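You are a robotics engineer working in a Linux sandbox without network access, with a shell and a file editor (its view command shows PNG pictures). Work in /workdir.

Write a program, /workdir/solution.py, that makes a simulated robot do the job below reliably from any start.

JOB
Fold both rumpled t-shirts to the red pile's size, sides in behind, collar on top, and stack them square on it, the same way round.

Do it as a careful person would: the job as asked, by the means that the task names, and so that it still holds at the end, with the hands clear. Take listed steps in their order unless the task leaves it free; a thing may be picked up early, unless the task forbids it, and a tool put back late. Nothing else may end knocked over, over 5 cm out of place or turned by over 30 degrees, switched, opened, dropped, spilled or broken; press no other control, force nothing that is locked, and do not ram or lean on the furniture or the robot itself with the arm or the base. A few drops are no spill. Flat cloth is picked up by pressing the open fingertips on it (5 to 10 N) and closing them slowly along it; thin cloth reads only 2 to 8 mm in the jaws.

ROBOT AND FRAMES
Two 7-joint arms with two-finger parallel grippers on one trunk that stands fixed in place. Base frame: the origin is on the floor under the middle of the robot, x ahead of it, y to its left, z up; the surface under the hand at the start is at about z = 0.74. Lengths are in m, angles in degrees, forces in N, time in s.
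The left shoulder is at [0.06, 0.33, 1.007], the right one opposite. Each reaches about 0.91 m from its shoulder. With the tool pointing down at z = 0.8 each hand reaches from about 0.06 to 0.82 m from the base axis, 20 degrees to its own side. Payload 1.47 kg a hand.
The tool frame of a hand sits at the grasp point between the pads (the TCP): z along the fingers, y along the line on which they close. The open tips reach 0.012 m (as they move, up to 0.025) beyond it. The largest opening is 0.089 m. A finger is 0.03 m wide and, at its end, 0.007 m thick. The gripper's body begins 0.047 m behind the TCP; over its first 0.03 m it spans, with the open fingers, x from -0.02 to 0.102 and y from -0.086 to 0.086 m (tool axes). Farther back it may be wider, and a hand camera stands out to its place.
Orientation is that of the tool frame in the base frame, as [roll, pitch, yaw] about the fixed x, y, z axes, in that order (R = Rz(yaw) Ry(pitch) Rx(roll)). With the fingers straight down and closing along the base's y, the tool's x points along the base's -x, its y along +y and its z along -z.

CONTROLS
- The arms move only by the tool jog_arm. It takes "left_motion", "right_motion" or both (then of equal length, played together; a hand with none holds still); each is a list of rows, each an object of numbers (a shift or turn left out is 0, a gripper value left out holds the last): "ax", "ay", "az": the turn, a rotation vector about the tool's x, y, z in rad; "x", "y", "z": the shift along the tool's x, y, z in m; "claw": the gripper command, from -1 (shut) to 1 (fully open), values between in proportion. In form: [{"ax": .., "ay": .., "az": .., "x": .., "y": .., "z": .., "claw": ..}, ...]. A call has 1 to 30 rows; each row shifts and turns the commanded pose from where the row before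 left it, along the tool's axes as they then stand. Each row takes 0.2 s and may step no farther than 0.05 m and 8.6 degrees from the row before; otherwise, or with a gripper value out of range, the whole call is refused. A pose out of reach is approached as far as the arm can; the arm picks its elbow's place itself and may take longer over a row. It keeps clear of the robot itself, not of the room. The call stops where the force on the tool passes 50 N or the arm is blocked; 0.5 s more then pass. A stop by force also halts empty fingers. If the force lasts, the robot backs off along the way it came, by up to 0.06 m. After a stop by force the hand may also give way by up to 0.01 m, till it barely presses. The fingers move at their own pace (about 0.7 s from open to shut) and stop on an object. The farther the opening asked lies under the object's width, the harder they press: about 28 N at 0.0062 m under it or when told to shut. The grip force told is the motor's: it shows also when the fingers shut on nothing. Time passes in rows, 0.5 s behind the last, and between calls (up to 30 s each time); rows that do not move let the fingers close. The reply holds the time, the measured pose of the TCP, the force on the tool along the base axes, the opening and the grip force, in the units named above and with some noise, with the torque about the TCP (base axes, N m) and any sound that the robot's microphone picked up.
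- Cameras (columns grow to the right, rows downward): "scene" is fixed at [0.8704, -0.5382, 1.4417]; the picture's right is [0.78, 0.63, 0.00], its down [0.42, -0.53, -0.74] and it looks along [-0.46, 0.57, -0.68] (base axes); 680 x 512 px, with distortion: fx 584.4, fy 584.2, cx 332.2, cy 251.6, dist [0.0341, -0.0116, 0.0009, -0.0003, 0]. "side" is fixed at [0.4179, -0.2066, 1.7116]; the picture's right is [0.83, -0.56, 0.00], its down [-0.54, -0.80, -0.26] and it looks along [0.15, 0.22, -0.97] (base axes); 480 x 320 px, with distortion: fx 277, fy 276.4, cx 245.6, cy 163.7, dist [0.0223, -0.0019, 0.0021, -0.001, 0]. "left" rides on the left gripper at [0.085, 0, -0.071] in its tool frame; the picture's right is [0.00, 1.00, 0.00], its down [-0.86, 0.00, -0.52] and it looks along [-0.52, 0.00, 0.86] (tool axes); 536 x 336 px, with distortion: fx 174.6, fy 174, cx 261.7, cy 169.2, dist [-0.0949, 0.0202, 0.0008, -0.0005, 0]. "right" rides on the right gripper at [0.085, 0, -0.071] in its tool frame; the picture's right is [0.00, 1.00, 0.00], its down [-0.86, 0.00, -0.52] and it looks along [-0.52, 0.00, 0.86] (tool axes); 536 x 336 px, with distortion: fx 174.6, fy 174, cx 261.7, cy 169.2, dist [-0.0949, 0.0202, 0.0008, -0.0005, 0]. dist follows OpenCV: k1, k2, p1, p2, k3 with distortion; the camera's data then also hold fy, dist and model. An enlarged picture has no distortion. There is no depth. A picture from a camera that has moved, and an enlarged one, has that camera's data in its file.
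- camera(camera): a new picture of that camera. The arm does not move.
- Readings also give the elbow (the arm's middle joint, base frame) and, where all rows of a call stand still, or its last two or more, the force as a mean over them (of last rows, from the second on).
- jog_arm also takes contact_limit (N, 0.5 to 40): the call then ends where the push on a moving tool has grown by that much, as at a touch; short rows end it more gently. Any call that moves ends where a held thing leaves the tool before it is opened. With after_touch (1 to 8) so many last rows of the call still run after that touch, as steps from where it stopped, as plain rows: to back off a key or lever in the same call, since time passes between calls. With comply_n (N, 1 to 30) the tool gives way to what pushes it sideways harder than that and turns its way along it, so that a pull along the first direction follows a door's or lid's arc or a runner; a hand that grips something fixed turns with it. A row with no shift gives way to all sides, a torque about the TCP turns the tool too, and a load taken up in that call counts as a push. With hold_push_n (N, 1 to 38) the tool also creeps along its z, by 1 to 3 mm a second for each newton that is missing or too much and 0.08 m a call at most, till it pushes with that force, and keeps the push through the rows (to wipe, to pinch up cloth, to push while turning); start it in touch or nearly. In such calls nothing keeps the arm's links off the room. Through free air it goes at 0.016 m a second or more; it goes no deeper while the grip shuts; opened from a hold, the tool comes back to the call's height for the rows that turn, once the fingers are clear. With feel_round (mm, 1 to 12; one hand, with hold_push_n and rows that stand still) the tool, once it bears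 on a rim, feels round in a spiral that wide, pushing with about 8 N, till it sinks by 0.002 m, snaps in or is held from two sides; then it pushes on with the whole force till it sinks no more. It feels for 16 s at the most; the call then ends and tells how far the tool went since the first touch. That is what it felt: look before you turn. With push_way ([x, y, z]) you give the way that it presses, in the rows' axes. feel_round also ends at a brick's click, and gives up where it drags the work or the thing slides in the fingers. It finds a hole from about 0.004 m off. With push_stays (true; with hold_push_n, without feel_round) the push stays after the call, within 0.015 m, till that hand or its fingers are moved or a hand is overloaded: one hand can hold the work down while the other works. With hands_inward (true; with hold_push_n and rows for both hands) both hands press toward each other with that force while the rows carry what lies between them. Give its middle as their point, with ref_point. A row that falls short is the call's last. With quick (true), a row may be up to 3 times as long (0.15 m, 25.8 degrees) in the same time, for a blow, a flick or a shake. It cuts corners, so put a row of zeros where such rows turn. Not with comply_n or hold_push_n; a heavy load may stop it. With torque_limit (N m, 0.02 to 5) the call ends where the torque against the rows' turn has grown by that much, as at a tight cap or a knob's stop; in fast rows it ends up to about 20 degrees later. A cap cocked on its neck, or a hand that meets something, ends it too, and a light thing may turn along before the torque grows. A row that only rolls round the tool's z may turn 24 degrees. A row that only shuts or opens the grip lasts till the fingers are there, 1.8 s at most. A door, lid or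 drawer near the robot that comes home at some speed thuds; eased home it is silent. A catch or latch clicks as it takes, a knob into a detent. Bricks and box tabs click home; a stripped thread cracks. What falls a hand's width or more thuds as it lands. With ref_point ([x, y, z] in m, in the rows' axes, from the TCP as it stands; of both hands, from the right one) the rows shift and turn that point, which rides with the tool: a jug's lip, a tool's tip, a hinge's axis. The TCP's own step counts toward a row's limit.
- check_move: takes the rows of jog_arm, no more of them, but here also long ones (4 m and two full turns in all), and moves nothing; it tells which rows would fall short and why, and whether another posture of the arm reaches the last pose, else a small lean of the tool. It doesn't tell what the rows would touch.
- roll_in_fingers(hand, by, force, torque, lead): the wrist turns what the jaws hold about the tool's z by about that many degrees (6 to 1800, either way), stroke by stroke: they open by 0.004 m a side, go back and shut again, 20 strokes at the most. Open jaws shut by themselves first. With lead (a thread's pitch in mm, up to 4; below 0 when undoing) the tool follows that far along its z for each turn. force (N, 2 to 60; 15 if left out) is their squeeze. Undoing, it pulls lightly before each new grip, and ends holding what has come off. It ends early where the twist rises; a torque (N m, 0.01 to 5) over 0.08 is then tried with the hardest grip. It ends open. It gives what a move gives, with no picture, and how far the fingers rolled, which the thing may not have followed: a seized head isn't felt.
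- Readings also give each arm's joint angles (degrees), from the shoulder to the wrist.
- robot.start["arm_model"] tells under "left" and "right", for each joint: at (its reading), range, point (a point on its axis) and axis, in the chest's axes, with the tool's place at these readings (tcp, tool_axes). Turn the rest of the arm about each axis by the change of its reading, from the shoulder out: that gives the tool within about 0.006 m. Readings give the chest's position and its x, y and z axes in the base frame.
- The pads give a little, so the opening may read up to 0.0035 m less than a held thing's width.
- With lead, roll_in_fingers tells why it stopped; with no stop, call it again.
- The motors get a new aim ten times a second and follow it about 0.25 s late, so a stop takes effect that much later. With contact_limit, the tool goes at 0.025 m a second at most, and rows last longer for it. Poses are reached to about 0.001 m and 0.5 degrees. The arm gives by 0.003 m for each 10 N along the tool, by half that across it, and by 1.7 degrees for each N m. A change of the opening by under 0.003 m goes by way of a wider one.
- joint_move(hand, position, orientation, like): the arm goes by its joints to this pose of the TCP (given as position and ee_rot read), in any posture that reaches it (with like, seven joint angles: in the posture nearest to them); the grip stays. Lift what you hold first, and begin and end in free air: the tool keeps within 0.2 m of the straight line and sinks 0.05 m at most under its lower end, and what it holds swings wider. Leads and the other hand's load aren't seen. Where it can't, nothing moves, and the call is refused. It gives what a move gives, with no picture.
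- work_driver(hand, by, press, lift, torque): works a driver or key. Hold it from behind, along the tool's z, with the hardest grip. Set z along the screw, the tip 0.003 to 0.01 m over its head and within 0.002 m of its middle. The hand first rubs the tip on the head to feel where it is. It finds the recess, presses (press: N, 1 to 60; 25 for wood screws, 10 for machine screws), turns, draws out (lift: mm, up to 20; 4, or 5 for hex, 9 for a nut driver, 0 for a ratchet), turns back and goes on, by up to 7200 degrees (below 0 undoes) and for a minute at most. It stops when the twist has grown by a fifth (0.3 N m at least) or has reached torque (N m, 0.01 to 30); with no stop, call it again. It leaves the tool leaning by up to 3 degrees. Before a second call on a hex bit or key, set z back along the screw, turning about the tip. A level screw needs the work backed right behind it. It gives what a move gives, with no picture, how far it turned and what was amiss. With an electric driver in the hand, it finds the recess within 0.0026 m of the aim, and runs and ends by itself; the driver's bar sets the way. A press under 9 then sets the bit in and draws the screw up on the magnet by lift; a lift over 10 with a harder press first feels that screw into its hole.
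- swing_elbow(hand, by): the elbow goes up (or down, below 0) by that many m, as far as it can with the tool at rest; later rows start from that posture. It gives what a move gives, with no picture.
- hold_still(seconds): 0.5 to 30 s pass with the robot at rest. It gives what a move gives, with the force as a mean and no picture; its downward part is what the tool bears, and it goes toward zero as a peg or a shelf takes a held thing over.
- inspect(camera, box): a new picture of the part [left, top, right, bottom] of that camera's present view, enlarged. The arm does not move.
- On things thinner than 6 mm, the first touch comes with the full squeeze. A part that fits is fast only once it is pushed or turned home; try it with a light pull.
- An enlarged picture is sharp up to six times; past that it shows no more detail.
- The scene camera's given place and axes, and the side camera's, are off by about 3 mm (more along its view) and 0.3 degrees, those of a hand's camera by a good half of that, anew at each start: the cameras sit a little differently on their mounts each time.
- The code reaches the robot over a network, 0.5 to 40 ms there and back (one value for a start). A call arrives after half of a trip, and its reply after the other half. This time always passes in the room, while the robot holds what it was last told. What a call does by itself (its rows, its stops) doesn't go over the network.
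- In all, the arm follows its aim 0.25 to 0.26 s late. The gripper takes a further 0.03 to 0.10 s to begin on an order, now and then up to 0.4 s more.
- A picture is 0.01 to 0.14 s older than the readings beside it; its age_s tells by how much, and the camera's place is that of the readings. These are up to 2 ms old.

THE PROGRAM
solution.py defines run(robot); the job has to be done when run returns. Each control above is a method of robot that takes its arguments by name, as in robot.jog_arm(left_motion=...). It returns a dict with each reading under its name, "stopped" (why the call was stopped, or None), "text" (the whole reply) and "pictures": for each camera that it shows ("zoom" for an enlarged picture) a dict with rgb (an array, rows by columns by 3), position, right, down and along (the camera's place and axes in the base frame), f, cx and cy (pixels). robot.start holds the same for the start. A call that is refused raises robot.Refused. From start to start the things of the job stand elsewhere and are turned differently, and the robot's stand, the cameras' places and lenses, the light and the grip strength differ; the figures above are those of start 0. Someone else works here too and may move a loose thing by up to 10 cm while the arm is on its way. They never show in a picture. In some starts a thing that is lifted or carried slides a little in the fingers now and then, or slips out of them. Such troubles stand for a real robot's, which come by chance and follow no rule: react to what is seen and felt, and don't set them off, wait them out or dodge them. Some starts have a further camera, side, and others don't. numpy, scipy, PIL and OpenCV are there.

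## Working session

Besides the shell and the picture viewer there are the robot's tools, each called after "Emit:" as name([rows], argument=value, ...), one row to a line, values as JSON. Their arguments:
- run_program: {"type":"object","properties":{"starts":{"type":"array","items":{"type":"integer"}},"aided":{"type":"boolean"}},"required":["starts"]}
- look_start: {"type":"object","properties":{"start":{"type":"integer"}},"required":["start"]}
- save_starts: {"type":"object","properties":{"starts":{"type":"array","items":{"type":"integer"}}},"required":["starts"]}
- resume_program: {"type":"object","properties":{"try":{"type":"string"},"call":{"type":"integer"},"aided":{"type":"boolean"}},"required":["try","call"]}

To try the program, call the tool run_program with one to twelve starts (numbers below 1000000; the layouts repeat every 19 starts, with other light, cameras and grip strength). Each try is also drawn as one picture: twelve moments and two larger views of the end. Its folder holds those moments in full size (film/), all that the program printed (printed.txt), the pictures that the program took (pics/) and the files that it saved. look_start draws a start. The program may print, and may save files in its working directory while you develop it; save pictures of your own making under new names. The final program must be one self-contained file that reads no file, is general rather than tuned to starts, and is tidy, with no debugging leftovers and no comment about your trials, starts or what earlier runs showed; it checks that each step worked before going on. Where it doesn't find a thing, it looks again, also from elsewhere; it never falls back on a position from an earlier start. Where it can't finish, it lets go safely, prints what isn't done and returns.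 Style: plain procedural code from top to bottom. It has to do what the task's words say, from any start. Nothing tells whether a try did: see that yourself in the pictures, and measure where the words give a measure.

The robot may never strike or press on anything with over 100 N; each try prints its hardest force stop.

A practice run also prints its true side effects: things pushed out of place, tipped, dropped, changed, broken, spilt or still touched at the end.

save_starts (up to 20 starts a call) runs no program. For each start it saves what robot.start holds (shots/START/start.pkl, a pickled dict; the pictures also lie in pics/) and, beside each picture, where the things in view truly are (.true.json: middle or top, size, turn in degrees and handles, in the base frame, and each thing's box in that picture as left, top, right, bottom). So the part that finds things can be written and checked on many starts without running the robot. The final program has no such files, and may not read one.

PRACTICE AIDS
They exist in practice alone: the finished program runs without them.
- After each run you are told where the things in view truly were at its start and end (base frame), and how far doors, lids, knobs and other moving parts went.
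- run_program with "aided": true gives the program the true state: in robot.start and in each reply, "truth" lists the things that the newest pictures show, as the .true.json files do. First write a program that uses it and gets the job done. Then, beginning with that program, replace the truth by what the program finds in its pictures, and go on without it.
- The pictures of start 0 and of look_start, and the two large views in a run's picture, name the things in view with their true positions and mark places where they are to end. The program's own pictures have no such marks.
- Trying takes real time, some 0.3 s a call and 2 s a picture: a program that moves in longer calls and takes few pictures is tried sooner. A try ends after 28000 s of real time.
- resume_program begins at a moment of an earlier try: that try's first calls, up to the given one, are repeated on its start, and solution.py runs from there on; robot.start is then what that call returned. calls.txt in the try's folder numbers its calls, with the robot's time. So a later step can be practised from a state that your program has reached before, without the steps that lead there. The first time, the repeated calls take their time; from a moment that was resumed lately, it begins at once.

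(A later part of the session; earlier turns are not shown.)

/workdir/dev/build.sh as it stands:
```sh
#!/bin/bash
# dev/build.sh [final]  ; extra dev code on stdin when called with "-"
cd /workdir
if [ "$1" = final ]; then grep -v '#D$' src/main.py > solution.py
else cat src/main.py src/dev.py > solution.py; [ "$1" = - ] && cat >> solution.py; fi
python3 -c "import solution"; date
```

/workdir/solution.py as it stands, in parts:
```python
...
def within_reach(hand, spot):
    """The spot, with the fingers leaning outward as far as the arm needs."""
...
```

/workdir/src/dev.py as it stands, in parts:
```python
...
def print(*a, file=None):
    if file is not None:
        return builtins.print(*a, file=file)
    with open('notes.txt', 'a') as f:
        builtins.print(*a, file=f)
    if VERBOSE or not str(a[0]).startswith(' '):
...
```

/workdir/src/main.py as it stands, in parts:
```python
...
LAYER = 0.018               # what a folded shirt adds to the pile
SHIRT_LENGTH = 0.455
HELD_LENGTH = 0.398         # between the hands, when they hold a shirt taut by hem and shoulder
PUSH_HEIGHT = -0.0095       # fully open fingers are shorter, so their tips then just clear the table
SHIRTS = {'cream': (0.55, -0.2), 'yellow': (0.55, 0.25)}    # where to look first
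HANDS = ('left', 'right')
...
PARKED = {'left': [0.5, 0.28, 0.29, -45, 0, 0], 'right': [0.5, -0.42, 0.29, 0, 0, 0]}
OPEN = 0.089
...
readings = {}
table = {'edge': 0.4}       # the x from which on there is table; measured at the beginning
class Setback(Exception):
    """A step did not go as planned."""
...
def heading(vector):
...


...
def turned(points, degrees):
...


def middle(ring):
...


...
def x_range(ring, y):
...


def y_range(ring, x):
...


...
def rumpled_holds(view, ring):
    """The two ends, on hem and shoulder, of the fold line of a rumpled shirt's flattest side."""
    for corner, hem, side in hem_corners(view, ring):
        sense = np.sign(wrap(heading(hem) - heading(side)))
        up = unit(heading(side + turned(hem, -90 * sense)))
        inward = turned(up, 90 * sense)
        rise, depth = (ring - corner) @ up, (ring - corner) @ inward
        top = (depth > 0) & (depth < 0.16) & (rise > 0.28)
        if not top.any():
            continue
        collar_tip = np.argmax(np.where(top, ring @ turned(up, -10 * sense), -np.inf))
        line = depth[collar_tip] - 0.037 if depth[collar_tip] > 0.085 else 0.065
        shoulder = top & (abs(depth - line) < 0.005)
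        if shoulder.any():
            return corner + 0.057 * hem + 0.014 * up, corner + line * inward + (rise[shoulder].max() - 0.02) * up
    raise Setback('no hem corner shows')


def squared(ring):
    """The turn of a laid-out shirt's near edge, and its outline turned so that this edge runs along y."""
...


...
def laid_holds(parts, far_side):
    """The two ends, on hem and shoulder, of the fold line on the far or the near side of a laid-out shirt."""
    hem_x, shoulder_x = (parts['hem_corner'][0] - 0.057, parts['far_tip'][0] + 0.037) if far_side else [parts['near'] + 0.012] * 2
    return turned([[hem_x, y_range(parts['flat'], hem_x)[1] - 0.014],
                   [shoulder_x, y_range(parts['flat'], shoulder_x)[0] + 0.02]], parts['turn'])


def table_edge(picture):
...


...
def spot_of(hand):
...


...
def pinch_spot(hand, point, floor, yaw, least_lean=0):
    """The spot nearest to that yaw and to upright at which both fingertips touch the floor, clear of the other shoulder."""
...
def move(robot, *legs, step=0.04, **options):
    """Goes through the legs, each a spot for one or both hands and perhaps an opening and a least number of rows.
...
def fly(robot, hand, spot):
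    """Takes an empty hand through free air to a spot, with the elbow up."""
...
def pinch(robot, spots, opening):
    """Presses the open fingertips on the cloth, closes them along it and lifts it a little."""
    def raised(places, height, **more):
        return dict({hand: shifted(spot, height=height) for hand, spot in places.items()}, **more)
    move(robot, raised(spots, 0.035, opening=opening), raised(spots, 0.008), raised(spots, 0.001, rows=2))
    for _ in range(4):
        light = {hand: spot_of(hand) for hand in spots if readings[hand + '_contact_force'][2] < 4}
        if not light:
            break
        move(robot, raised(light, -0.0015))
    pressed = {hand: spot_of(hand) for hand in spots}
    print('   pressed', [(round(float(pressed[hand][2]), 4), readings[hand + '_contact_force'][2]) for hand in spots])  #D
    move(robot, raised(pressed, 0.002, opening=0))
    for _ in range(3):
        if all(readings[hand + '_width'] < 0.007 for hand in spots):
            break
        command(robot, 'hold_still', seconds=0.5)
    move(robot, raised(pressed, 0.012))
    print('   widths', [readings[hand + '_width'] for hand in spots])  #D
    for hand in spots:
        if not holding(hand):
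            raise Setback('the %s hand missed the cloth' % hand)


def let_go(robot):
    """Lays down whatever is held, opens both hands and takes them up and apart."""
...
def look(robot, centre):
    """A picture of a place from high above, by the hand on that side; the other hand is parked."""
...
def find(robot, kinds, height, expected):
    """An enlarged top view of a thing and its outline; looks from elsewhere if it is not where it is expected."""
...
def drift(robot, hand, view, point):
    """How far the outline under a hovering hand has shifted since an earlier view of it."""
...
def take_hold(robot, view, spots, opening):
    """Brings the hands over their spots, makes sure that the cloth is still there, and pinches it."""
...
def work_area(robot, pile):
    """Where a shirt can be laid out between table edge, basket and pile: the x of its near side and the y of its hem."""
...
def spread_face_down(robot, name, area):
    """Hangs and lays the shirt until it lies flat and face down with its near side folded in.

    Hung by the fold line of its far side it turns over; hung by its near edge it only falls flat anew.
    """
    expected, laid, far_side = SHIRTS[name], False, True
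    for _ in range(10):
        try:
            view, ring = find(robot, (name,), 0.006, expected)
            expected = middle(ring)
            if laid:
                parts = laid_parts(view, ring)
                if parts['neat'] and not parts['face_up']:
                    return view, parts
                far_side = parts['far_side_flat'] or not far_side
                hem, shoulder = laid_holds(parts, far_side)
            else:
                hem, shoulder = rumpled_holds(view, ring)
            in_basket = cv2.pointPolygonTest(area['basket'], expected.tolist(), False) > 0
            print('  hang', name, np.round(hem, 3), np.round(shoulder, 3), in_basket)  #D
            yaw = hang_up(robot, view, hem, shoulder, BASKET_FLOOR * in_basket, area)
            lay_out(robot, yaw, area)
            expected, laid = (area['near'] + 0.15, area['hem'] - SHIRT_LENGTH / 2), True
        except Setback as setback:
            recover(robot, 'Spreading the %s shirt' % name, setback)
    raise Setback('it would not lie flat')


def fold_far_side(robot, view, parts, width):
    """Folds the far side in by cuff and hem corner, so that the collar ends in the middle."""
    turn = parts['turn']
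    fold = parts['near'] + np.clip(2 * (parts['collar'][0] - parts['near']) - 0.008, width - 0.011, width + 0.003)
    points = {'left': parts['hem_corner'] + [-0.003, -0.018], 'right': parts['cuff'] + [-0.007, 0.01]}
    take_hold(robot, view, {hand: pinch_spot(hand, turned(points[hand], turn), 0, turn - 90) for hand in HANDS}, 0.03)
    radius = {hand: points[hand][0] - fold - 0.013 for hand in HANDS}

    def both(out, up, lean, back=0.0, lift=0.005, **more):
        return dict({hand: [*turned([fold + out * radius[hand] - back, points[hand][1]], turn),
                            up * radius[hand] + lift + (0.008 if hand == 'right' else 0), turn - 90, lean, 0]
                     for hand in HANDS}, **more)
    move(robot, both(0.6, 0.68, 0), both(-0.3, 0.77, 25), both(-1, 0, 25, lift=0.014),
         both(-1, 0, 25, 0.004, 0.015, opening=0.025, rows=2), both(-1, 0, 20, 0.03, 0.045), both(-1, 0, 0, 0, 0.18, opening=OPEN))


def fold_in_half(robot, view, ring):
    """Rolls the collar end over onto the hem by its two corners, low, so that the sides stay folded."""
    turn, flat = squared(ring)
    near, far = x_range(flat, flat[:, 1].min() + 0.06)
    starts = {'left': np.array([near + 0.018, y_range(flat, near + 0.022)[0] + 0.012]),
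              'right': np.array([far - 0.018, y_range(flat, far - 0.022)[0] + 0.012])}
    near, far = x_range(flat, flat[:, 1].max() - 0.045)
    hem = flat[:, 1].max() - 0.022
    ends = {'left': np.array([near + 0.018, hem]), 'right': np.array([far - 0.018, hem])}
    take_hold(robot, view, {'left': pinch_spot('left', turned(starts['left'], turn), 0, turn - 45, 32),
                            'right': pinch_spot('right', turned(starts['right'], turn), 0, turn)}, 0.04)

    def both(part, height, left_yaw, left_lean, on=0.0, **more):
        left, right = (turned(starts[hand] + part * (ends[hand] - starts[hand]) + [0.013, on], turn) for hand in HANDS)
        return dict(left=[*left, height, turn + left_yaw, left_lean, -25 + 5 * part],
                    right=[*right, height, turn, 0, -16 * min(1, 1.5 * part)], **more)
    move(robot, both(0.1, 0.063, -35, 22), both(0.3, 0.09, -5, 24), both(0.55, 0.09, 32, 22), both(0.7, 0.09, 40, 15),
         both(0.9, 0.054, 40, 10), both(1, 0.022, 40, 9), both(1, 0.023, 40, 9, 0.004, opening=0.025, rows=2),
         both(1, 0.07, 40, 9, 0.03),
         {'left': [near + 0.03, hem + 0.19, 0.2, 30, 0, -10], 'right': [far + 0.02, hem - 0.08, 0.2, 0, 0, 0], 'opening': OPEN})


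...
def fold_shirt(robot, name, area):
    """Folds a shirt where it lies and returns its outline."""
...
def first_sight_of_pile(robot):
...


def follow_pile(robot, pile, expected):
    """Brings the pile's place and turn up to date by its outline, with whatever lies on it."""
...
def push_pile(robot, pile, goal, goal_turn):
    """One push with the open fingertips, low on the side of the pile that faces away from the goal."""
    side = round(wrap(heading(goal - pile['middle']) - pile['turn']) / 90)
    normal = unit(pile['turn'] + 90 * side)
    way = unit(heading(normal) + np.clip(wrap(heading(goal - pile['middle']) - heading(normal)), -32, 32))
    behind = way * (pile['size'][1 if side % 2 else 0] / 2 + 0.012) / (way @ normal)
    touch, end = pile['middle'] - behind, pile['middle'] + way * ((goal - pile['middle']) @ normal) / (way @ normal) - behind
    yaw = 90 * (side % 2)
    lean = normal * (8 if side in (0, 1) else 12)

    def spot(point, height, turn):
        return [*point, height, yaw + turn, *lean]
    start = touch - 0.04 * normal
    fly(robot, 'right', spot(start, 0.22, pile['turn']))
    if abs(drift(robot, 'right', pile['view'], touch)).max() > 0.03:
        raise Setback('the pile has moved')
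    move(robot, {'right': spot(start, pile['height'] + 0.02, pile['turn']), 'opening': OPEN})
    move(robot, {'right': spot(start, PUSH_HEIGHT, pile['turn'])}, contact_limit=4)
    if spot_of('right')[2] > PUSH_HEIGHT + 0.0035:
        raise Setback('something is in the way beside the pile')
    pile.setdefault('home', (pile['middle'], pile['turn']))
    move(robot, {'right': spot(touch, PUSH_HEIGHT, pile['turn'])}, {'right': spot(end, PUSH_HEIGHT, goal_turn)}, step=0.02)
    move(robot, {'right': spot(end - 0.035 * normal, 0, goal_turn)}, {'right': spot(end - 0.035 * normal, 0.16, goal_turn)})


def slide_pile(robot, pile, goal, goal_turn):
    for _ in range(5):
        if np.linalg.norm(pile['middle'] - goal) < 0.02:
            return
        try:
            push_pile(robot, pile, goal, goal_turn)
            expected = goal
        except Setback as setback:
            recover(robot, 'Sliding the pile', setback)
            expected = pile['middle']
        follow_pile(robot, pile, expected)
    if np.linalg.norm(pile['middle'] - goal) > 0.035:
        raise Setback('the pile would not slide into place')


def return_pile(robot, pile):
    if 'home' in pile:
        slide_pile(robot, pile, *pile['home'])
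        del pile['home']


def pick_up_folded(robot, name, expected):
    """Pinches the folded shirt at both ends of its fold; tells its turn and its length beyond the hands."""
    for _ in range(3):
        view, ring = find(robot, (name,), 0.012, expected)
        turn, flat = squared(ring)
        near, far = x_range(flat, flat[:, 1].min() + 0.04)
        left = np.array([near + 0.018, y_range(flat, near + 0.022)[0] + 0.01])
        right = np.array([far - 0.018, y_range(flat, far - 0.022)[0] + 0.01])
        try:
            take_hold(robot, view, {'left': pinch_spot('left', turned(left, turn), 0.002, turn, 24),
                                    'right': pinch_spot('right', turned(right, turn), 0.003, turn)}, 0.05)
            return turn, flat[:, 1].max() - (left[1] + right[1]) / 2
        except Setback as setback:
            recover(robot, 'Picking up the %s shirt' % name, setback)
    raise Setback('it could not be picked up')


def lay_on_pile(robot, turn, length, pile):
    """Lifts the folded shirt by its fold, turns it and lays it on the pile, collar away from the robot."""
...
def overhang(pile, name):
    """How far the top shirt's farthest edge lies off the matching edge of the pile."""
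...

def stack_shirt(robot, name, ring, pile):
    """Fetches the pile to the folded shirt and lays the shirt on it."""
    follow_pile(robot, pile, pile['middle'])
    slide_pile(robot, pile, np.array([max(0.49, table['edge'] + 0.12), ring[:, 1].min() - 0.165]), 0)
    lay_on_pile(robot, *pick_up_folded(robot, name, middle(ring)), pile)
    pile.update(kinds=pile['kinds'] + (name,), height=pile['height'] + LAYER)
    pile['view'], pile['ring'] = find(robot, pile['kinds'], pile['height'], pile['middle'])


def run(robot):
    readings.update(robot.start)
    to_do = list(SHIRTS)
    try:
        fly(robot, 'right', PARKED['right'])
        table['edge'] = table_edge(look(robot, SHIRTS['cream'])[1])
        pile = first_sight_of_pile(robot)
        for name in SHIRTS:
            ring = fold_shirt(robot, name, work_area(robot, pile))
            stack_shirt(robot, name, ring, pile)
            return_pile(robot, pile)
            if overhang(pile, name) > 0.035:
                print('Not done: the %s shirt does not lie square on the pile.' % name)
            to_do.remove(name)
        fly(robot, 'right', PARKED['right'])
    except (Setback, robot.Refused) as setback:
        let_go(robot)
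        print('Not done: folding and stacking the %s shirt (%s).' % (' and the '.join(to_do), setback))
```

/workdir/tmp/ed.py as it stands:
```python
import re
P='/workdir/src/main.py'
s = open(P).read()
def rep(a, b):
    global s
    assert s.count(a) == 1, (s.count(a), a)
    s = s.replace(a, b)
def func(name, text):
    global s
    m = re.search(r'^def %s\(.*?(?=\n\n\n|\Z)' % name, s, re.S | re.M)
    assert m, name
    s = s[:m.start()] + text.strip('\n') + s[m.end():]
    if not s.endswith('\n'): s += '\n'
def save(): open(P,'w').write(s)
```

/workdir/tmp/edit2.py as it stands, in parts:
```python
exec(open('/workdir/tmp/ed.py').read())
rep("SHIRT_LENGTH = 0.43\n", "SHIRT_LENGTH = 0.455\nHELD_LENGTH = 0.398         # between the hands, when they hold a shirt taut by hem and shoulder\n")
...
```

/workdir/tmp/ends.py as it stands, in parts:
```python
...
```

```bash
cd /workdir; cp src/main.py src/main_v3.py; python3 - <<'E'
exec(open('/workdir/tmp/ed.py').read())
rep("""PUSH_HEIGHT =""","""HEM_FLAP = 0.057            # how much of the hem is folded in on each side
SHOULDER_MARGIN = 0.031     # from the collar to a hand that holds the shoulder
PUSH_HEIGHT =""")
rep("line = depth[collar_tip] - 0.037 if","line = depth[collar_tip] - SHOULDER_MARGIN if")
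rep("return corner + 0.057 * hem","return corner + HEM_FLAP * hem")
rep("""    hem_x, shoulder_x = (parts['hem_corner'][0] - 0.057, parts['far_tip'][0] + 0.037) if far_side else [parts['near'] + 0.012] * 2
""","""    hem_x = parts['hem_corner'][0] - HEM_FLAP if far_side else parts['near'] + 0.012
    shoulder_x = parts['far_tip'][0] + SHOULDER_MARGIN if far_side else hem_x
""")
rep("""    move(robot, raised(spots, 0.035, opening=opening), raised(spots, 0.008), raised(spots, 0.001, rows=2))
""","""    move(robot, raised(spots, 0.06, opening=opening))
    if move(robot, raised(spots, 0.012), contact_limit=8):
        raise Setback('something hard lies under the fingers')
    move(robot, raised(spots, 0.006), raised(spots, 0.001, rows=2))
""")
rep("""            if laid:
                parts""","""            if laid and np.ptp(ring[:, 1]) > 0.9 * SHIRT_LENGTH:
                parts""")
rep('''    """Folds the far side in by cuff and hem corner, so that the collar ends in the middle."""
    turn = parts['turn']
    fold = parts['near'] + np.clip(2 * (parts['collar'][0] - parts['near']) - 0.008, width - 0.011, width + 0.003)
    points = {'left': parts['hem_corner'] + [-0.003, -0.018], 'right': parts['cuff'] + [-0.007, 0.01]}
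''','''    """Folds the far side in by cuff and hem corner, narrower at the collar, where the shirt spreads when it is carried."""
    hem_end = np.array([parts['near'] + width - 0.007, parts['hem_corner'][1]])
    slant = np.clip(heading(hem_end - parts['far_tip'] - [0.021, 0]) - 90, -3.5, 0)
    turn, fold = parts['turn'] + slant, turned(hem_end, -slant)[0]
    points = {'left': turned(parts['hem_corner'] + [-0.003, -0.018], -slant), 'right': turned(parts['cuff'] + [-0.007, 0.01], -slant)}
''')
func('fold_in_half','''
def fold_in_half(robot, view, ring, depth):
    """Rolls the collar end over onto the hem by its two corners, low, so that the sides stay folded."""
    turn, flat = squared(ring)
    near, far = x_range(flat, flat[:, 1].min() + 0.06)
    starts = {hand: np.array([x, flat[abs(flat[:, 0] - x) < 0.035, 1].min() + depth])
              for hand, x in (('left', near + 0.018), ('right', far - 0.015))}
    hem = flat[:, 1].max() - depth
    sideways = np.mean(x_range(flat, hem - 0.025)) - (near + far) / 2
    ends = {hand: np.array([starts[hand][0] + sideways, hem]) for hand in HANDS}
    # The right hand is tilted so that its finger beside the cloth reaches the table.
    take_hold(robot, view, {'left': pinch_spot('left', turned(starts['left'], turn), 0, turn - 45, 32),
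                            'right': pinch_spot('right', turned(starts['right'], turn), 0, turn) + [0, 0, 0, 0, 0, 2]}, 0.04)

    def both(part, height, left_yaw, left_lean, on=0.0, **more):
        left, right = (turned(starts[hand] + part * (ends[hand] - starts[hand]) + [0.013, on], turn) for hand in HANDS)
        return dict(left=[*left, height, turn + left_yaw, left_lean, -25 + 5 * part],
                    right=[*right, height, turn, 0, -16 * min(1, 1.5 * part)], **more)
    move(robot, both(0.1, 0.063, -35, 22), both(0.3, 0.09, -5, 24), both(0.55, 0.09, 32, 22), both(0.7, 0.09, 40, 15),
         both(0.9, 0.054, 40, 10), both(1, 0.022, 40, 9), both(1, 0.023, 40, 9, 0.004, opening=0.025, rows=2),
         both(1, 0.07, 40, 9, 0.03),
         {'left': [near + 0.03, hem + 0.19, 0.2, 30, 0, -10], 'right': [far + 0.02, hem - 0.08, 0.2, 0, 0, 0], 'opening': OPEN})
''')
rep("""    for _ in range(4):
        try:
            fold_in_half(robot, view, ring)
""","""    for depth in (0.021, 0.028, 0.034):
        try:
            fold_in_half(robot, view, ring, depth)
""")
rep("right = np.array([far - 0.018, y_range(flat, far - 0.022)[0] + 0.01])","right = np.array([far - 0.015, y_range(flat, far - 0.022)[0] + 0.01])")
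rep("""    if abs(drift(robot, 'right', pile['view'], touch)).max() > 0.03:""","""    if abs(drift(robot, 'right', pile['view'], touch) @ normal) > 0.03:""")
rep("""    move(robot, {'right': spot(start, PUSH_HEIGHT, pile['turn'])}, contact_limit=4)
    if spot_of('right')[2] > PUSH_HEIGHT + 0.0035:
""","""    touched = move(robot, {'right': spot(start, PUSH_HEIGHT, pile['turn'])}, contact_limit=4)
    if touched and spot_of('right')[2] > PUSH_HEIGHT + 0.005:
""")
rep("""def slide_pile(robot, pile, goal, goal_turn):
    for _ in range(5):
        if np.linalg.norm(pile['middle'] - goal) < 0.02:""","""def slide_pile(robot, pile, goal, goal_turn, tolerance=0.02):
    for _ in range(5):
        if np.linalg.norm(pile['middle'] - goal) < tolerance:""")
func('return_pile','''
def return_pile(robot, pile):
    """Slides the pile back to where it stood; the long push comes last and goes straight, which keeps it from turning."""
    place, turn = pile['home']
    slide_pile(robot, pile, np.array([place[0], pile['middle'][1]]), turn, 0.014)
    slide_pile(robot, pile, place, turn, 0.016)
''')
func('stack_shirt','''
def stack_shirt(robot, name, ring, pile):
    """Fetches the pile to the folded shirt and lays the shirt on it."""
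    follow_pile(robot, pile, pile['middle'])
    slide_pile(robot, pile, np.array([max(0.49, table['edge'] + 0.12), ring[:, 1].min() - 0.165]), 0)
    lay_on_pile(robot, *pick_up_folded(robot, name, middle(ring)), pile)
    pile.update(kinds=pile['kinds'] + (name,), height=pile['height'] + LAYER)
    pile['view'], pile['ring'] = find(robot, pile['kinds'], pile['height'], pile['middle'])
    if overhang(pile, name) > 0.035:
        print('Not done: the %s shirt does not lie square on the pile.' % name)
''')
func('run','''
def run(robot):
    readings.update(robot.start)
    to_do, pile = list(SHIRTS), {}
    try:
        fly(robot, 'right', PARKED['right'])
        table['edge'] = table_edge(look(robot, SHIRTS['cream'])[1])
        pile = first_sight_of_pile(robot)
        for name in SHIRTS:
            if 'home' in pile:
                slide_pile(robot, pile, np.array([pile['middle'][0], pile['home'][0][1]]), pile['home'][1])
            ring = fold_shirt(robot, name, work_area(robot, pile))
            stack_shirt(robot, name, ring, pile)
            to_do.remove(name)
    except (Setback, robot.Refused) as setback:
        let_go(robot)
        print('Not done: folding and stacking the %s shirt (%s).' % (' and the '.join(to_do), setback))
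    try:
        if 'home' in pile:
            return_pile(robot, pile)
        fly(robot, 'right', PARKED['right'])
    except (Setback, robot.Refused) as setback:
        let_go(robot)
        print('Not done: putting the pile back in its place (%s).' % setback)
''')
save()
E
dev/build.sh; (timeout 560 python3 tmp/mock.py 0 18 9 > tmp/m1.txt 2>&1 &  timeout 560 python3 tmp/mock.py 14 13 6 > tmp/m2.txt 2>&1; wait); cat tmp/m1.txt tmp/m2.txt | cut -c1-260
```

```text
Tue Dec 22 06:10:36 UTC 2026
===== 0
sim 275 cpu 24 hang_up(0.108 29 54) lay_out(0.243 35 7) -(0.283 19 72) fold_far(0.205 25 2) fold_in_(0.027 33 17) push_pil(0.331 12 17) pick_up_(0.054 24 35) lay_on_p(0.053 30 19)
===== 18
Not done: the cream shirt does not lie square on the pile.
sim 273 cpu 22 hang_up(0.106 28 45) lay_out(0.239 34 7) -(0.306 13 72) fold_far(0.206 25 2) fold_in_(0.028 33 18) push_pil(0.351 12 32) pick_up_(0.053 24 39) lay_on_p(0.054 32 21)
===== 9
  CLOSE fold_in_half 0.014 [ 0.03  0.05 -0.1 ] [-0.06 -0.02 -0.12] [0.5  0.16 0.81] [0.64 0.15 0.81]
  CLOSE fold_in_half 0.011 [ 0.03  0.05 -0.09] [-0.06 -0.02 -0.12] [0.5  0.17 0.83] [0.64 0.17 0.84]
  CLOSE fold_in_half 0.014 [ 0.01  0.09 -0.07] [-0.06 -0.02 -0.11] [0.5  0.2  0.86] [0.64 0.14 0.86]
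sim 276 cpu 23 hang_up(0.079 26 41) lay_out(0.276 31 6) -(0.186 19 72) fold_far(0.185 25 9) fold_in_(0.011 33 12) push_pil(0.212 12 34) pick_up_(0.061 24 25) lay_on_p(0.053 29 15)
===== 14
sim 262 cpu 22 hang_up(0.098 25 48) lay_out(0.260 31 5) -(0.245 15 72) fold_far(0.210 25 5) fold_in_(0.028 33 14) push_pil(0.276 12 17) pick_up_(0.062 24 31) lay_on_p(0.054 29 17)
===== 13
Not done: the cream shirt does not lie square on the pile.
sim 266 cpu 22 hang_up(0.081 27 49) lay_out(0.235 34 9) -(0.296 13 72) fold_far(0.207 25 2) fold_in_(0.028 33 18) push_pil(0.338 11 17) pick_up_(0.057 24 37) lay_on_p(0.054 30 20)
===== 6
sim 275 cpu 23 hang_up(0.094 29 42) lay_out(0.218 37 10) -(0.313 13 72) fold_far(0.205 25 2) fold_in_(0.028 33 19) push_pil(0.360 12 30) pick_up_(0.051 23 39) lay_on_p(0.054 32 21)
```

```bash
cd /workdir; python3 - <<'E'
exec(open('/workdir/tmp/ed.py').read())
rep("""        return dict(left=[*left, height, turn + left_yaw, left_lean, -25 + 5 * part],
                    right=[*right, height, turn, 0, -16 * min(1, 1.5 * part)], **more)
    move(robot, both(0.1, 0.063, -35, 22), both(0.3, 0.09, -5, 24), both(0.55, 0.09, 32, 22), both(0.7, 0.09, 40, 15),
         both(0.9, 0.054, 40, 10), both(1, 0.022, 40, 9), both(1, 0.023, 40, 9, 0.004, opening=0.025, rows=2),
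         both(1, 0.07, 40, 9, 0.03),""","""        right = within_reach('right', np.array([*right, height, turn, 0, -16 * min(1, 1.5 * part)]))
        return dict(left=[*left, height, turn + left_yaw, left_lean + right[4], -25 + 5 * part], right=right, **more)
    move(robot, both(0.1, 0.063, -35, 24), both(0.3, 0.09, -5, 26), both(0.55, 0.09, 32, 24), both(0.7, 0.09, 40, 18),
         both(0.9, 0.054, 40, 13), both(1, 0.022, 40, 12), both(1, 0.023, 40, 12, 0.004, opening=0.025, rows=2),
         both(1, 0.07, 40, 12, 0.03),""")
save()
E
dev/build.sh; sed -i "s/(('left', near + 0.018), ('right', far - 0.015))/(('left', near + 0.018), ('right', far - 0.029))/" solution.py; (timeout 560 python3 tmp/mock.py 0 18 9 > tmp/m1.txt 2>&1 &  timeout 560 python3 tmp/mock.py 1 2 3 > tmp/m2.txt 2>&1; wait); cat tmp/m1.txt tmp/m2.txt | cut -c1-260; nproc
```

```text
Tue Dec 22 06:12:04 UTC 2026
===== 0
sim 275 cpu 29 hang_up(0.108 29 54) lay_out(0.243 35 7) -(0.283 19 72) fold_far(0.205 25 2) fold_in_(0.018 35 15) push_pil(0.331 12 17) pick_up_(0.054 24 35) lay_on_p(0.053 30 19)
===== 18
Not done: the cream shirt does not lie square on the pile.
sim 273 cpu 29 hang_up(0.106 28 45) lay_out(0.239 34 7) -(0.306 13 72) fold_far(0.206 25 2) fold_in_(0.020 35 15) push_pil(0.351 12 32) pick_up_(0.053 24 39) lay_on_p(0.054 32 21)
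===== 9
sim 276 cpu 28 hang_up(0.079 26 41) lay_out(0.276 31 6) -(0.186 19 72) fold_far(0.185 25 9) fold_in_(0.018 35 9) push_pil(0.212 12 34) pick_up_(0.061 24 25) lay_on_p(0.053 29 15)
===== 1
sim 273 cpu 28 hang_up(0.073 25 46) lay_out(0.260 31 6) -(0.230 16 72) fold_far(0.202 25 5) fold_in_(0.019 35 11) push_pil(0.256 12 36) pick_up_(0.062 24 29) lay_on_p(0.054 29 16)
===== 2
sim 275 cpu 27 hang_up(0.071 25 43) lay_out(0.261 31 6) -(0.232 16 72) fold_far(0.192 25 5) fold_in_(0.020 35 11) push_pil(0.259 12 32) pick_up_(0.062 24 29) lay_on_p(0.054 29 16)
===== 3
sim 263 cpu 26 hang_up(0.076 25 48) lay_out(0.244 33 7) -(0.268 14 72) fold_far(0.210 25 4) fold_in_(0.020 35 13) push_pil(0.304 12 35) pick_up_(0.062 24 34) lay_on_p(0.054 29 18)
2
```

```bash
cd /workdir; dev/build.sh; cp src/main.py src/main_v4.py; python3 -c "print([s%19 for s in [100034,200026,300024,400007,500013,600016,700023,800015,900013,1010,5024,10023]])"
```

```text
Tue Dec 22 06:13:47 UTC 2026
[18, 13, 14, 0, 9, 15, 6, 1, 2, 3, 8, 10]
```

Emit:
run_program(starts=[100034,200026,300024,400007,500013,600016,700023,800015,900013,1010,5024,10023])

```text
start 100034: the program ran to its end; ended at 416 s after 273 calls; force stops 0; side effects: none; picture: runs/031_start100034/film.png
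truly, at the start (base frame, m): yellow t-shirt middle [0.446, 0.179, 0.753]; cream t-shirt middle [0.484, -0.289, 0.751]; sample basket middle [0.456, 0.203, 0.765], turned -72.0 degrees
truly, at the end (base frame, m): yellow t-shirt middle [0.416, -0.569, 0.813]; cream t-shirt middle [0.415, -0.573, 0.792]; sample basket middle [0.455, 0.205, 0.765], turned -72.0 degrees; folded red t-shirt middle [0.42, -0.572, 0.771], turned -91.0 degrees; folded red t-shirt middle [0.421, -0.577, 0.75], turned -91.0 degrees

start 200026: the program ran to its end; ended at 358 s after 212 calls; force stops 0; side effects: none; picture: runs/031_start200026/film.png
truly, at the start (base frame, m): yellow t-shirt middle [0.521, 0.192, 0.753]; cream t-shirt middle [0.536, -0.313, 0.751]; sample basket middle [0.535, 0.212, 0.765], turned -84.0 degrees
truly, at the end (base frame, m): yellow t-shirt middle [0.521, 0.192, 0.753]; cream t-shirt middle [0.522, -0.245, 0.747]; sample basket middle [0.535, 0.212, 0.765], turned -84.0 degrees; folded red t-shirt middle [0.516, -0.625, 0.771], turned -89.0 degrees; folded red t-shirt middle [0.515, -0.633, 0.75], turned -91.0 degrees
Not done: folding and stacking the cream and the yellow shirt (it would not lie flat).

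start 300024: the program ran to its end; ended at 406 s after 253 calls; force stops 0; side effects: none; picture: runs/031_start300024/film.png
truly, at the start (base frame, m): yellow t-shirt middle [0.543, 0.234, 0.753]; cream t-shirt middle [0.513, -0.215, 0.751]; sample basket middle [0.56, 0.253, 0.765], turned -92.0 degrees
truly, at the end (base frame, m): yellow t-shirt middle [0.518, -0.519, 0.816]; cream t-shirt middle [0.52, -0.529, 0.793]; folded red t-shirt middle [0.516, -0.522, 0.771], turned -90.0 degrees; sample basket middle [0.56, 0.253, 0.765], turned -92.0 degrees; folded red t-shirt middle [0.518, -0.527, 0.75], turned -91.0 degrees

start 400007: the program ran to its end; ended at 421 s after 271 calls; force stops 0; side effects: none; picture: runs/031_start400007/film.png
truly, at the start (base frame, m): yellow t-shirt middle [0.612, 0.185, 0.753]; cream t-shirt middle [0.611, -0.268, 0.751]; sample basket middle [0.628, 0.205, 0.765], turned -89.0 degrees
truly, at the end (base frame, m): yellow t-shirt middle [0.608, -0.57, 0.814]; cream t-shirt middle [0.603, -0.579, 0.792]; sample basket middle [0.628, 0.205, 0.765], turned -89.0 degrees; folded red t-shirt middle [0.609, -0.579, 0.771], turned -90.0 degrees; folded red t-shirt middle [0.612, -0.581, 0.75], turned -93.0 degrees

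start 500013: the program ran to its end; ended at 428 s after 278 calls; force stops 0; side effects: none; picture: runs/031_start500013/film.png
truly, at the start (base frame, m): yellow t-shirt middle [0.403, 0.327, 0.753]; cream t-shirt middle [0.422, -0.192, 0.751]; sample basket middle [0.42, 0.345, 0.765], turned -94.0 degrees
truly, at the end (base frame, m): yellow t-shirt middle [0.412, -0.476, 0.817]; cream t-shirt middle [0.414, -0.481, 0.793]; folded red t-shirt middle [0.417, -0.478, 0.771], turned -90.0 degrees; folded red t-shirt middle [0.419, -0.482, 0.75], turned -91.0 degrees; sample basket middle [0.42, 0.345, 0.765], turned -94.0 degrees

start 600016: the program ran to its end; ended at 413 s after 267 calls; force stops 0; side effects: none; picture: runs/031_start600016/film.png
truly, at the start (base frame, m): yellow t-shirt middle [0.435, 0.21, 0.753]; cream t-shirt middle [0.486, -0.285, 0.751]; sample basket middle [0.454, 0.227, 0.765], turned -99.0 degrees
truly, at the end (base frame, m): yellow t-shirt middle [0.415, -0.564, 0.813]; cream t-shirt middle [0.417, -0.57, 0.791]; sample basket middle [0.454, 0.229, 0.765], turned -98.0 degrees; folded red t-shirt middle [0.418, -0.572, 0.771], turned -91.0 degrees; folded red t-shirt middle [0.42, -0.576, 0.75], turned -93.0 degrees

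start 700023: the program ran to its end; ended at 423 s after 271 calls; force stops 0; side effects: none; picture: runs/031_start700023/film.png
truly, at the start (base frame, m): yellow t-shirt middle [0.43, 0.181, 0.753]; cream t-shirt middle [0.426, -0.305, 0.751]; sample basket middle [0.448, 0.198, 0.765], turned -96.0 degrees
truly, at the end (base frame, m): yellow t-shirt middle [0.401, -0.625, 0.816]; cream t-shirt middle [0.414, -0.631, 0.793]; sample basket middle [0.448, 0.198, 0.765], turned -96.0 degrees; folded red t-shirt middle [0.416, -0.628, 0.771], turned -89.0 degrees; folded red t-shirt middle [0.418, -0.631, 0.75], turned -90.0 degrees

start 800015: the program ran to its end; ended at 432 s after 281 calls; force stops 0; side effects: none; picture: runs/031_start800015/film.png
truly, at the start (base frame, m): yellow t-shirt middle [0.452, 0.355, 0.753]; cream t-shirt middle [0.474, -0.202, 0.751]; sample basket middle [0.467, 0.375, 0.765], turned -87.0 degrees
truly, at the end (base frame, m): yellow t-shirt middle [0.469, -0.518, 0.812]; cream t-shirt middle [0.463, -0.515, 0.791]; folded red t-shirt middle [0.469, -0.526, 0.771], turned -89.0 degrees; sample basket middle [0.467, 0.375, 0.765], turned -87.0 degrees; folded red t-shirt middle [0.471, -0.526, 0.75], turned -91.0 degrees

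start 900013: the program ran to its end; ended at 359 s after 228 calls; force stops 0; side effects: none; picture: runs/031_start900013/film.png
truly, at the start (base frame, m): yellow t-shirt middle [0.46, 0.326, 0.753]; cream t-shirt middle [0.408, -0.21, 0.751]; sample basket middle [0.48, 0.341, 0.765], turned -101.0 degrees
truly, at the end (base frame, m): yellow t-shirt middle [0.528, -0.04, 0.753]; cream t-shirt middle [0.407, -0.537, 0.793]; sample basket middle [0.48, 0.341, 0.765], turned -101.0 degrees; folded red t-shirt middle [0.414, -0.529, 0.771], turned -86.0 degrees; folded red t-shirt middle [0.418, -0.531, 0.75], turned -88.0 degrees
Not done: folding and stacking the yellow shirt (the left hand has no way to [0.5  0.28]: it found no way there; nothing moved).

start 1010: the program ran to its end; ended at 419 s after 260 calls; force stops 0; side effects: none; picture: runs/031_start1010/film.png
truly, at the start (base frame, m): yellow t-shirt middle [0.517, 0.254, 0.753]; cream t-shirt middle [0.512, -0.255, 0.751]; sample basket middle [0.532, 0.274, 0.765], turned -86.0 degrees
truly, at the end (base frame, m): yellow t-shirt middle [0.465, -0.571, 0.815]; cream t-shirt middle [0.463, -0.582, 0.792]; sample basket middle [0.532, 0.274, 0.765], turned -86.0 degrees; folded red t-shirt middle [0.463, -0.576, 0.771], turned -90.0 degrees; folded red t-shirt middle [0.465, -0.579, 0.75], turned -91.0 degrees
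Folding the side of the cream shirt: the left hand fell short.

start 5024: the program ran to its end; ended at 424 s after 272 calls; force stops 0; side effects: none; picture: runs/031_start5024/film.png
truly, at the start (base frame, m): yellow t-shirt middle [0.449, 0.251, 0.753]; cream t-shirt middle [0.441, -0.249, 0.751]; sample basket middle [0.462, 0.273, 0.765], turned -80.0 degrees
truly, at the end (base frame, m): yellow t-shirt middle [0.42, -0.577, 0.814]; cream t-shirt middle [0.412, -0.58, 0.792]; sample basket middle [0.462, 0.273, 0.765], turned -80.0 degrees; folded red t-shirt middle [0.416, -0.578, 0.771], turned -89.0 degrees; folded red t-shirt middle [0.417, -0.58, 0.75], turned -90.0 degrees

start 10023: the program ran to its end; ended at 429 s after 275 calls; force stops 0; side effects: none; picture: runs/031_start10023/film.png
truly, at the start (base frame, m): yellow t-shirt middle [0.427, 0.23, 0.753]; cream t-shirt middle [0.427, -0.306, 0.751]; sample basket middle [0.439, 0.252, 0.765], turned -80.0 degrees; folded red t-shirt middle [0.416, -0.625, 0.771], turned -89.0 degrees
truly, at the end (base frame, m): yellow t-shirt middle [0.415, -0.609, 0.815]; cream t-shirt middle [0.42, -0.619, 0.793]; sample basket middle [0.439, 0.252, 0.765], turned -80.0 degrees; folded red t-shirt middle [0.421, -0.62, 0.771], turned -90.0 degrees; folded red t-shirt middle [0.424, -0.624, 0.75], turned -91.0 degrees
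```

```bash
cd /workdir; grep -h 'stacked' runs/031_*/notes.txt; python3 tmp/ends.py 031 6; cat runs/031_start200026/notes.txt | grep -v 'drift\|pressed' | cut -c1-190
```

```text
   stacked cream [-0.108 -0.096] [0.113 0.102] middle [0.003 0.006]
   stacked yellow [-0.108 -0.086] [0.113 0.099] middle [0.001 0.007]
   stacked cream [-0.102 -0.097] [0.111 0.103] middle [0.005 0.005]
   stacked yellow [-0.11  -0.086] [0.108 0.109] middle [-0.     0.012]
   stacked cream [-0.103 -0.098] [0.108 0.094] middle [0.004 0.002]
   stacked yellow [-0.103 -0.079] [0.115 0.101] middle [0.005 0.008]
   stacked cream [-0.102 -0.097] [0.12  0.098] middle [0.008 0.001]
   stacked yellow [-0.102 -0.093] [0.117 0.102] middle [0.006 0.007]
   stacked cream [-0.112 -0.102] [0.115 0.096] middle [0.002 0.002]
   stacked yellow [-0.108 -0.093] [0.114 0.109] middle [0.001 0.009]
   stacked cream [-0.102 -0.092] [0.116 0.096] middle [0.005 0.001]
   stacked yellow [-0.108 -0.088] [0.111 0.094] middle [0.    0.005]
   stacked cream [-0.103 -0.098] [0.114 0.096] middle [0.006 0.003]
   stacked yellow [-0.101 -0.089] [0.118 0.101] middle [0.009 0.006]
   stacked cream [-0.105 -0.097] [0.119 0.101] middle [0.006 0.003]
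   stacked yellow [-0.105 -0.084] [0.113 0.103] middle [0.003 0.008]
   stacked cream [-0.11  -0.096] [0.113 0.099] middle [ 0.003 -0.001]
   stacked yellow [-0.114 -0.08 ] [0.106 0.095] middle [-0.009  0.006]
   stacked cream [-0.109 -0.094] [0.114 0.106] middle [0.005 0.009]
   stacked yellow [-0.1   -0.094] [0.118 0.11 ] middle [0.009 0.01 ]
   stacked cream [-0.111 -0.106] [0.116 0.101] middle [0.001 0.   ]
   area: edge 0.294 hem 0.003 between -0.076 0.033
  hang cream [ 0.388 -0.387] [ 0.679 -0.377] False
   widths [0.003]
   widths [0.0035]
   span 0.379 0.0027 0.0035
   far side: slants -0.003 0.030 cuff 0.117 False
   laid: turn -1.0 length 0.448 width 0.245 near 0.410 hem -0.023 tips [[0.079, 0.0], [0.183, 0.017]] cuff [0.363 0.155] print 0.0319 0.0108 neat False
  hang cream [ 0.421 -0.056] [ 0.414 -0.445] False
   widths [0.003, 0.0038]
   span 0.403 0.003 0.0038
   far side: slants 0.003 0.027 cuff 0.115 False
   laid: turn -0.0 length 0.438 width 0.242 near 0.396 hem -0.012 tips [[0.076, 0.0], [0.181, 0.018]] cuff [0.357 0.16 ] print 0.0353 0.0121 neat False
  hang cream [ 0.542 -0.026] [ 0.607 -0.391] False
   widths [0.0023, 0.0039]
   span 0.399 0.0023 0.0039
   far side: slants 0.033 -0.018 cuff 0.005 False
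   laid: turn -1.8 length 0.445 width 0.267 near 0.416 hem 0.012 tips [[0.031, 0.002], [0.127, 0.0]] cuff [0.272 0.152] print 0.0026 0.0000 neat False
  hang cream [ 0.427 -0.015] [ 0.415 -0.416] False
   widths [0.004, 0.0045]
   span 0.407 0.004 0.0045
   far side: slants 0.033 -0.020 cuff 0.006 False
   laid: turn -0.3 length 0.447 width 0.268 near 0.402 hem -0.003 tips [[0.031, 0.007], [0.12, 0.0]] cuff [0.274 0.147] print 0.0000 0.0000 neat False
  hang cream [ 0.636 -0.082] [ 0.551 -0.414] False
   widths [0.0035, 0.0032]
   span 0.396 0.0035 0.0032
   far side: slants 0.013 -0.010 cuff 0.012 False
   laid: turn -0.7 length 0.440 width 0.225 near 0.416 hem -0.009 tips [[0.031, 0.0], [0.119, 0.012]] cuff [0.237 0.102] print 0.0058 0.0000 neat False
  hang cream [ 0.428 -0.029] [ 0.423 -0.422] False
   widths [0.004, 0.0035]
   span 0.400 0.004 0.0035
   far side: slants 0.013 -0.005 cuff 0.025 False
   laid: turn 0.8 length 0.439 width 0.230 near 0.406 hem -0.012 tips [[0.025, 0.0], [0.118, 0.014]] cuff [0.255 0.177] print 0.0000 0.0000 neat False
  hang cream [ 0.59  -0.036] [ 0.561 -0.39 ] False
   widths [0.0042, 0.0045]
   span 0.384 0.0042 0.0045
   far side: slants 0.022 -0.011 cuff -0.004 False
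   laid: turn -0.0 length 0.432 width 0.240 near 0.405 hem -0.042 tips [[0.042, 0.0], [0.125, 0.002]] cuff [0.237 0.141] print 0.0034 0.0000 neat False
  hang cream [ 0.417 -0.056] [ 0.417 -0.443] False
   widths [0.0042, 0.0043]
   span 0.405 0.0037 0.0043
   far side: slants 0.023 -0.012 cuff 0.009 False
   laid: turn -1.8 length 0.436 width 0.242 near 0.409 hem 0.006 tips [[0.045, 0.0], [0.13, 0.003]] cuff [0.25  0.143] print 0.0045 0.0000 neat False
  hang cream [ 0.607 -0.049] [ 0.558 -0.398] False
   widths [0.0031, 0.0044]
   span 0.383 0.0031 0.0044
   far side: slants 0.016 -0.006 cuff 0.017 False
   laid: turn -1.5 length 0.435 width 0.244 near 0.407 hem -0.037 tips [[0.037, 0.0], [0.135, 0.015]] cuff [0.261 0.156] print 0.0000 0.0000 neat False
  hang cream [ 0.417 -0.063] [ 0.407 -0.443] False
   widths [0.0037, 0.0038]
   span 0.395 0.0037 0.0038
Not done: folding and stacking the cream and the yellow shirt (it would not lie flat).
```

View /workdir/tmp/a.png

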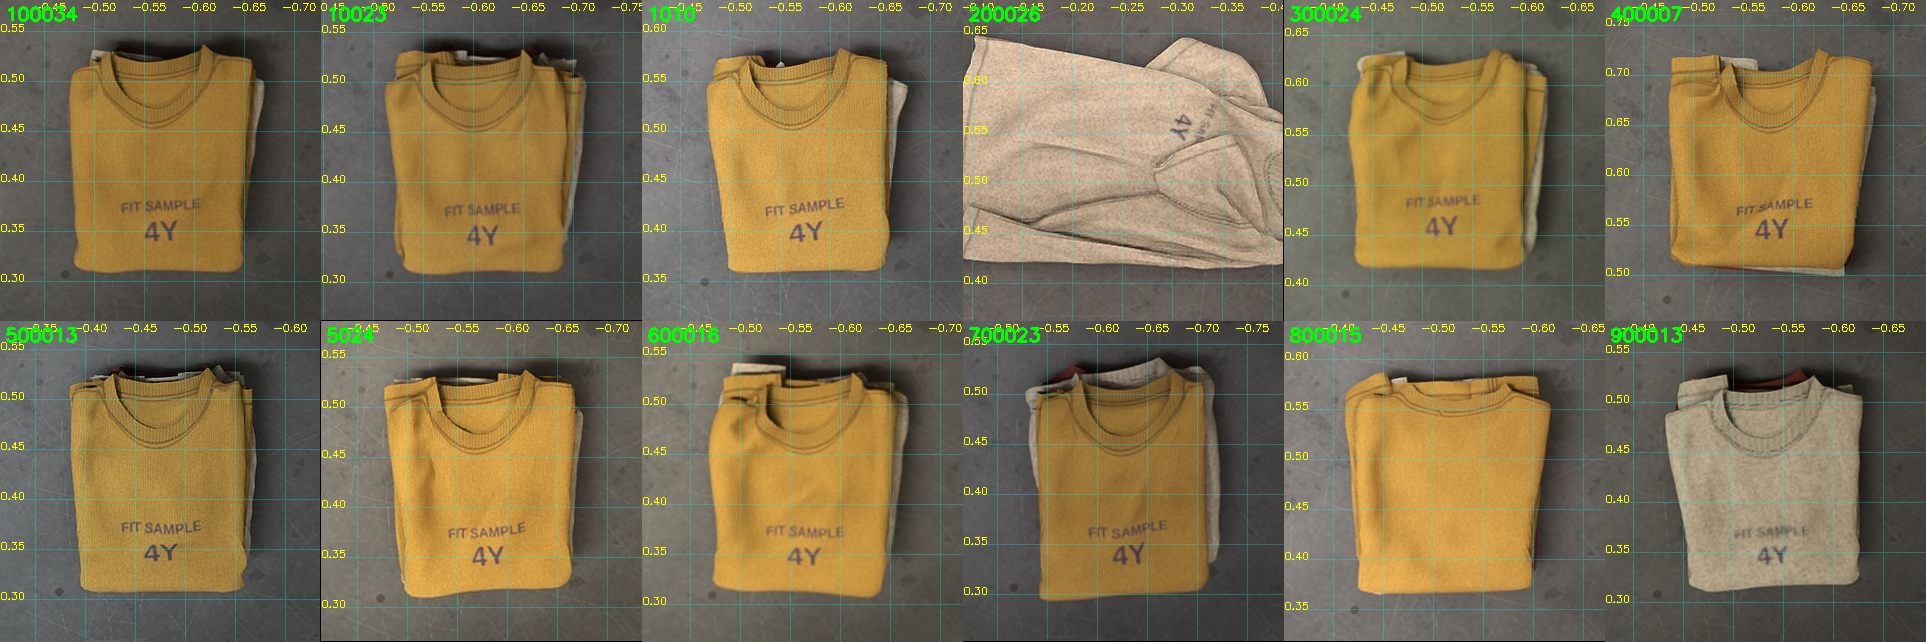

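```bash
cd /workdir; grep -v 'drift\|pressed' runs/031_start800015/notes.txt | tail -22 | cut -c1-190; grep -h 'laid:' runs/031_*/notes.txt | sed 's/.*print//' | sort -n | tr '\n' ';'; ls runs/031_start800015/pics | grep zoom.png | tr '\n' ' '
```

```text
   area: edge 0.246 hem 0.078 between 0.038 0.205
  hang yellow [0.619 0.297] [0.303 0.291] True
   widths [0.0044]
   widths [0.0041]
   span 0.404 0.0041 0.0044
   far side: slants 0.004 -0.002 cuff 0.070 True
   laid: turn 0.5 length 0.460 width 0.249 near 0.439 hem 0.077 tips [[0.003, 0.019], [0.112, 0.0]] cuff [0.32  0.088] print 0.0000 0.0000 neat False
  hang yellow [0.634 0.043] [ 0.586 -0.346] False
   widths [0.0046, 0.0045]
   span 0.404 0.004 0.0045
   far side: slants 0.000 -0.001 cuff 0.064 True
   laid: turn -0.3 length 0.443 width 0.258 near 0.431 hem 0.079 tips [[0.026, 0.002], [0.133, 0.0]] cuff [0.322 0.109] print 0.0006 0.0000 neat True
   widths [0.0009, 0.0024]
   size yellow [0.187 0.443] fill 0.88
   widths [0.0037, 0.0039]
   size yellow [0.192 0.208] fill 0.92
   pile [ 0.477 -0.524] 1.8 expected [ 0.478 -0.524]
   pile [ 0.485 -0.286] 3.8 expected [ 0.49 -0.29]
   widths [0.0062, 0.0069]
   stacked yellow [-0.1   -0.094] [0.118 0.11 ] middle [0.009 0.01 ]
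   pile [ 0.466 -0.285] 2.8 expected [ 0.469 -0.286]
   pile [ 0.47  -0.522] 0.8 expected [ 0.469 -0.524]
 0.0000 0.0000 neat False; 0.0000 0.0000 neat False; 0.0000 0.0000 neat False; 0.0000 0.0000 neat False; 0.0000 0.0000 neat False; 0.0000 0.0000 neat True; 0.0000 0.0000 neat True; 0.0000 0.0000 neat True; 0.0000 0.0000 neat True; 0.0000 0.0000 neat True; 0.0000 0.0000 neat True; 0.0000 0.0000 neat True; 0.0000 0.0000 neat True; 0.0000 0.0000 neat True; 0.0000 0.0000 neat True; 0.0000 0.0000 neat True; 0.0000 0.0000 neat True; 0.0000 0.0000 neat True; 0.0000 0.0000 neat True; 0.0000 0.0000 neat True; 0.0000 0.0000 neat True; 0.0000 0.0000 neat True; 0.0000 0.0000 neat True; 0.0002 0.0000 neat True; 0.0004 0.0000 neat True; 0.0006 0.0000 neat True; 0.0009 0.0000 neat True; 0.0026 0.0000 neat False; 0.0034 0.0000 neat False; 0.0045 0.0000 neat False; 0.0058 0.0000 neat False; 0.0157 0.0022 neat False; 0.0196 0.0050 neat False; 0.0233 0.0082 neat False; 0.0246 0.0069 neat False; 0.0250 0.0088 neat False; 0.0276 0.0093 neat False; 0.0304 0.0106 neat False; 0.0319 0.0108 neat False; 0.0341 0.0099 neat False; 0.0347 0.0093 neat False; 0.0353 0.0121 neat False; 0.0354 0.0119 neat False; 0.0425 0.0164 neat False;008_zoom.png 015_zoom.png 022_zoom.png 059_zoom.png 083_zoom.png 101_zoom.png 118_zoom.png 121_zoom.png 132_zoom.png 135_zoom.png 156_zoom.png 167_zoom.png 173_zoom.png 178_zoom.png 209_zoom.png 229_zoom.png 247_zoom.png 263_zoom.png 266_zoom.png 276_zoom.png 279_zoom.png 299_zoom.png 309_zoom.png 318_zoom.png 
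```

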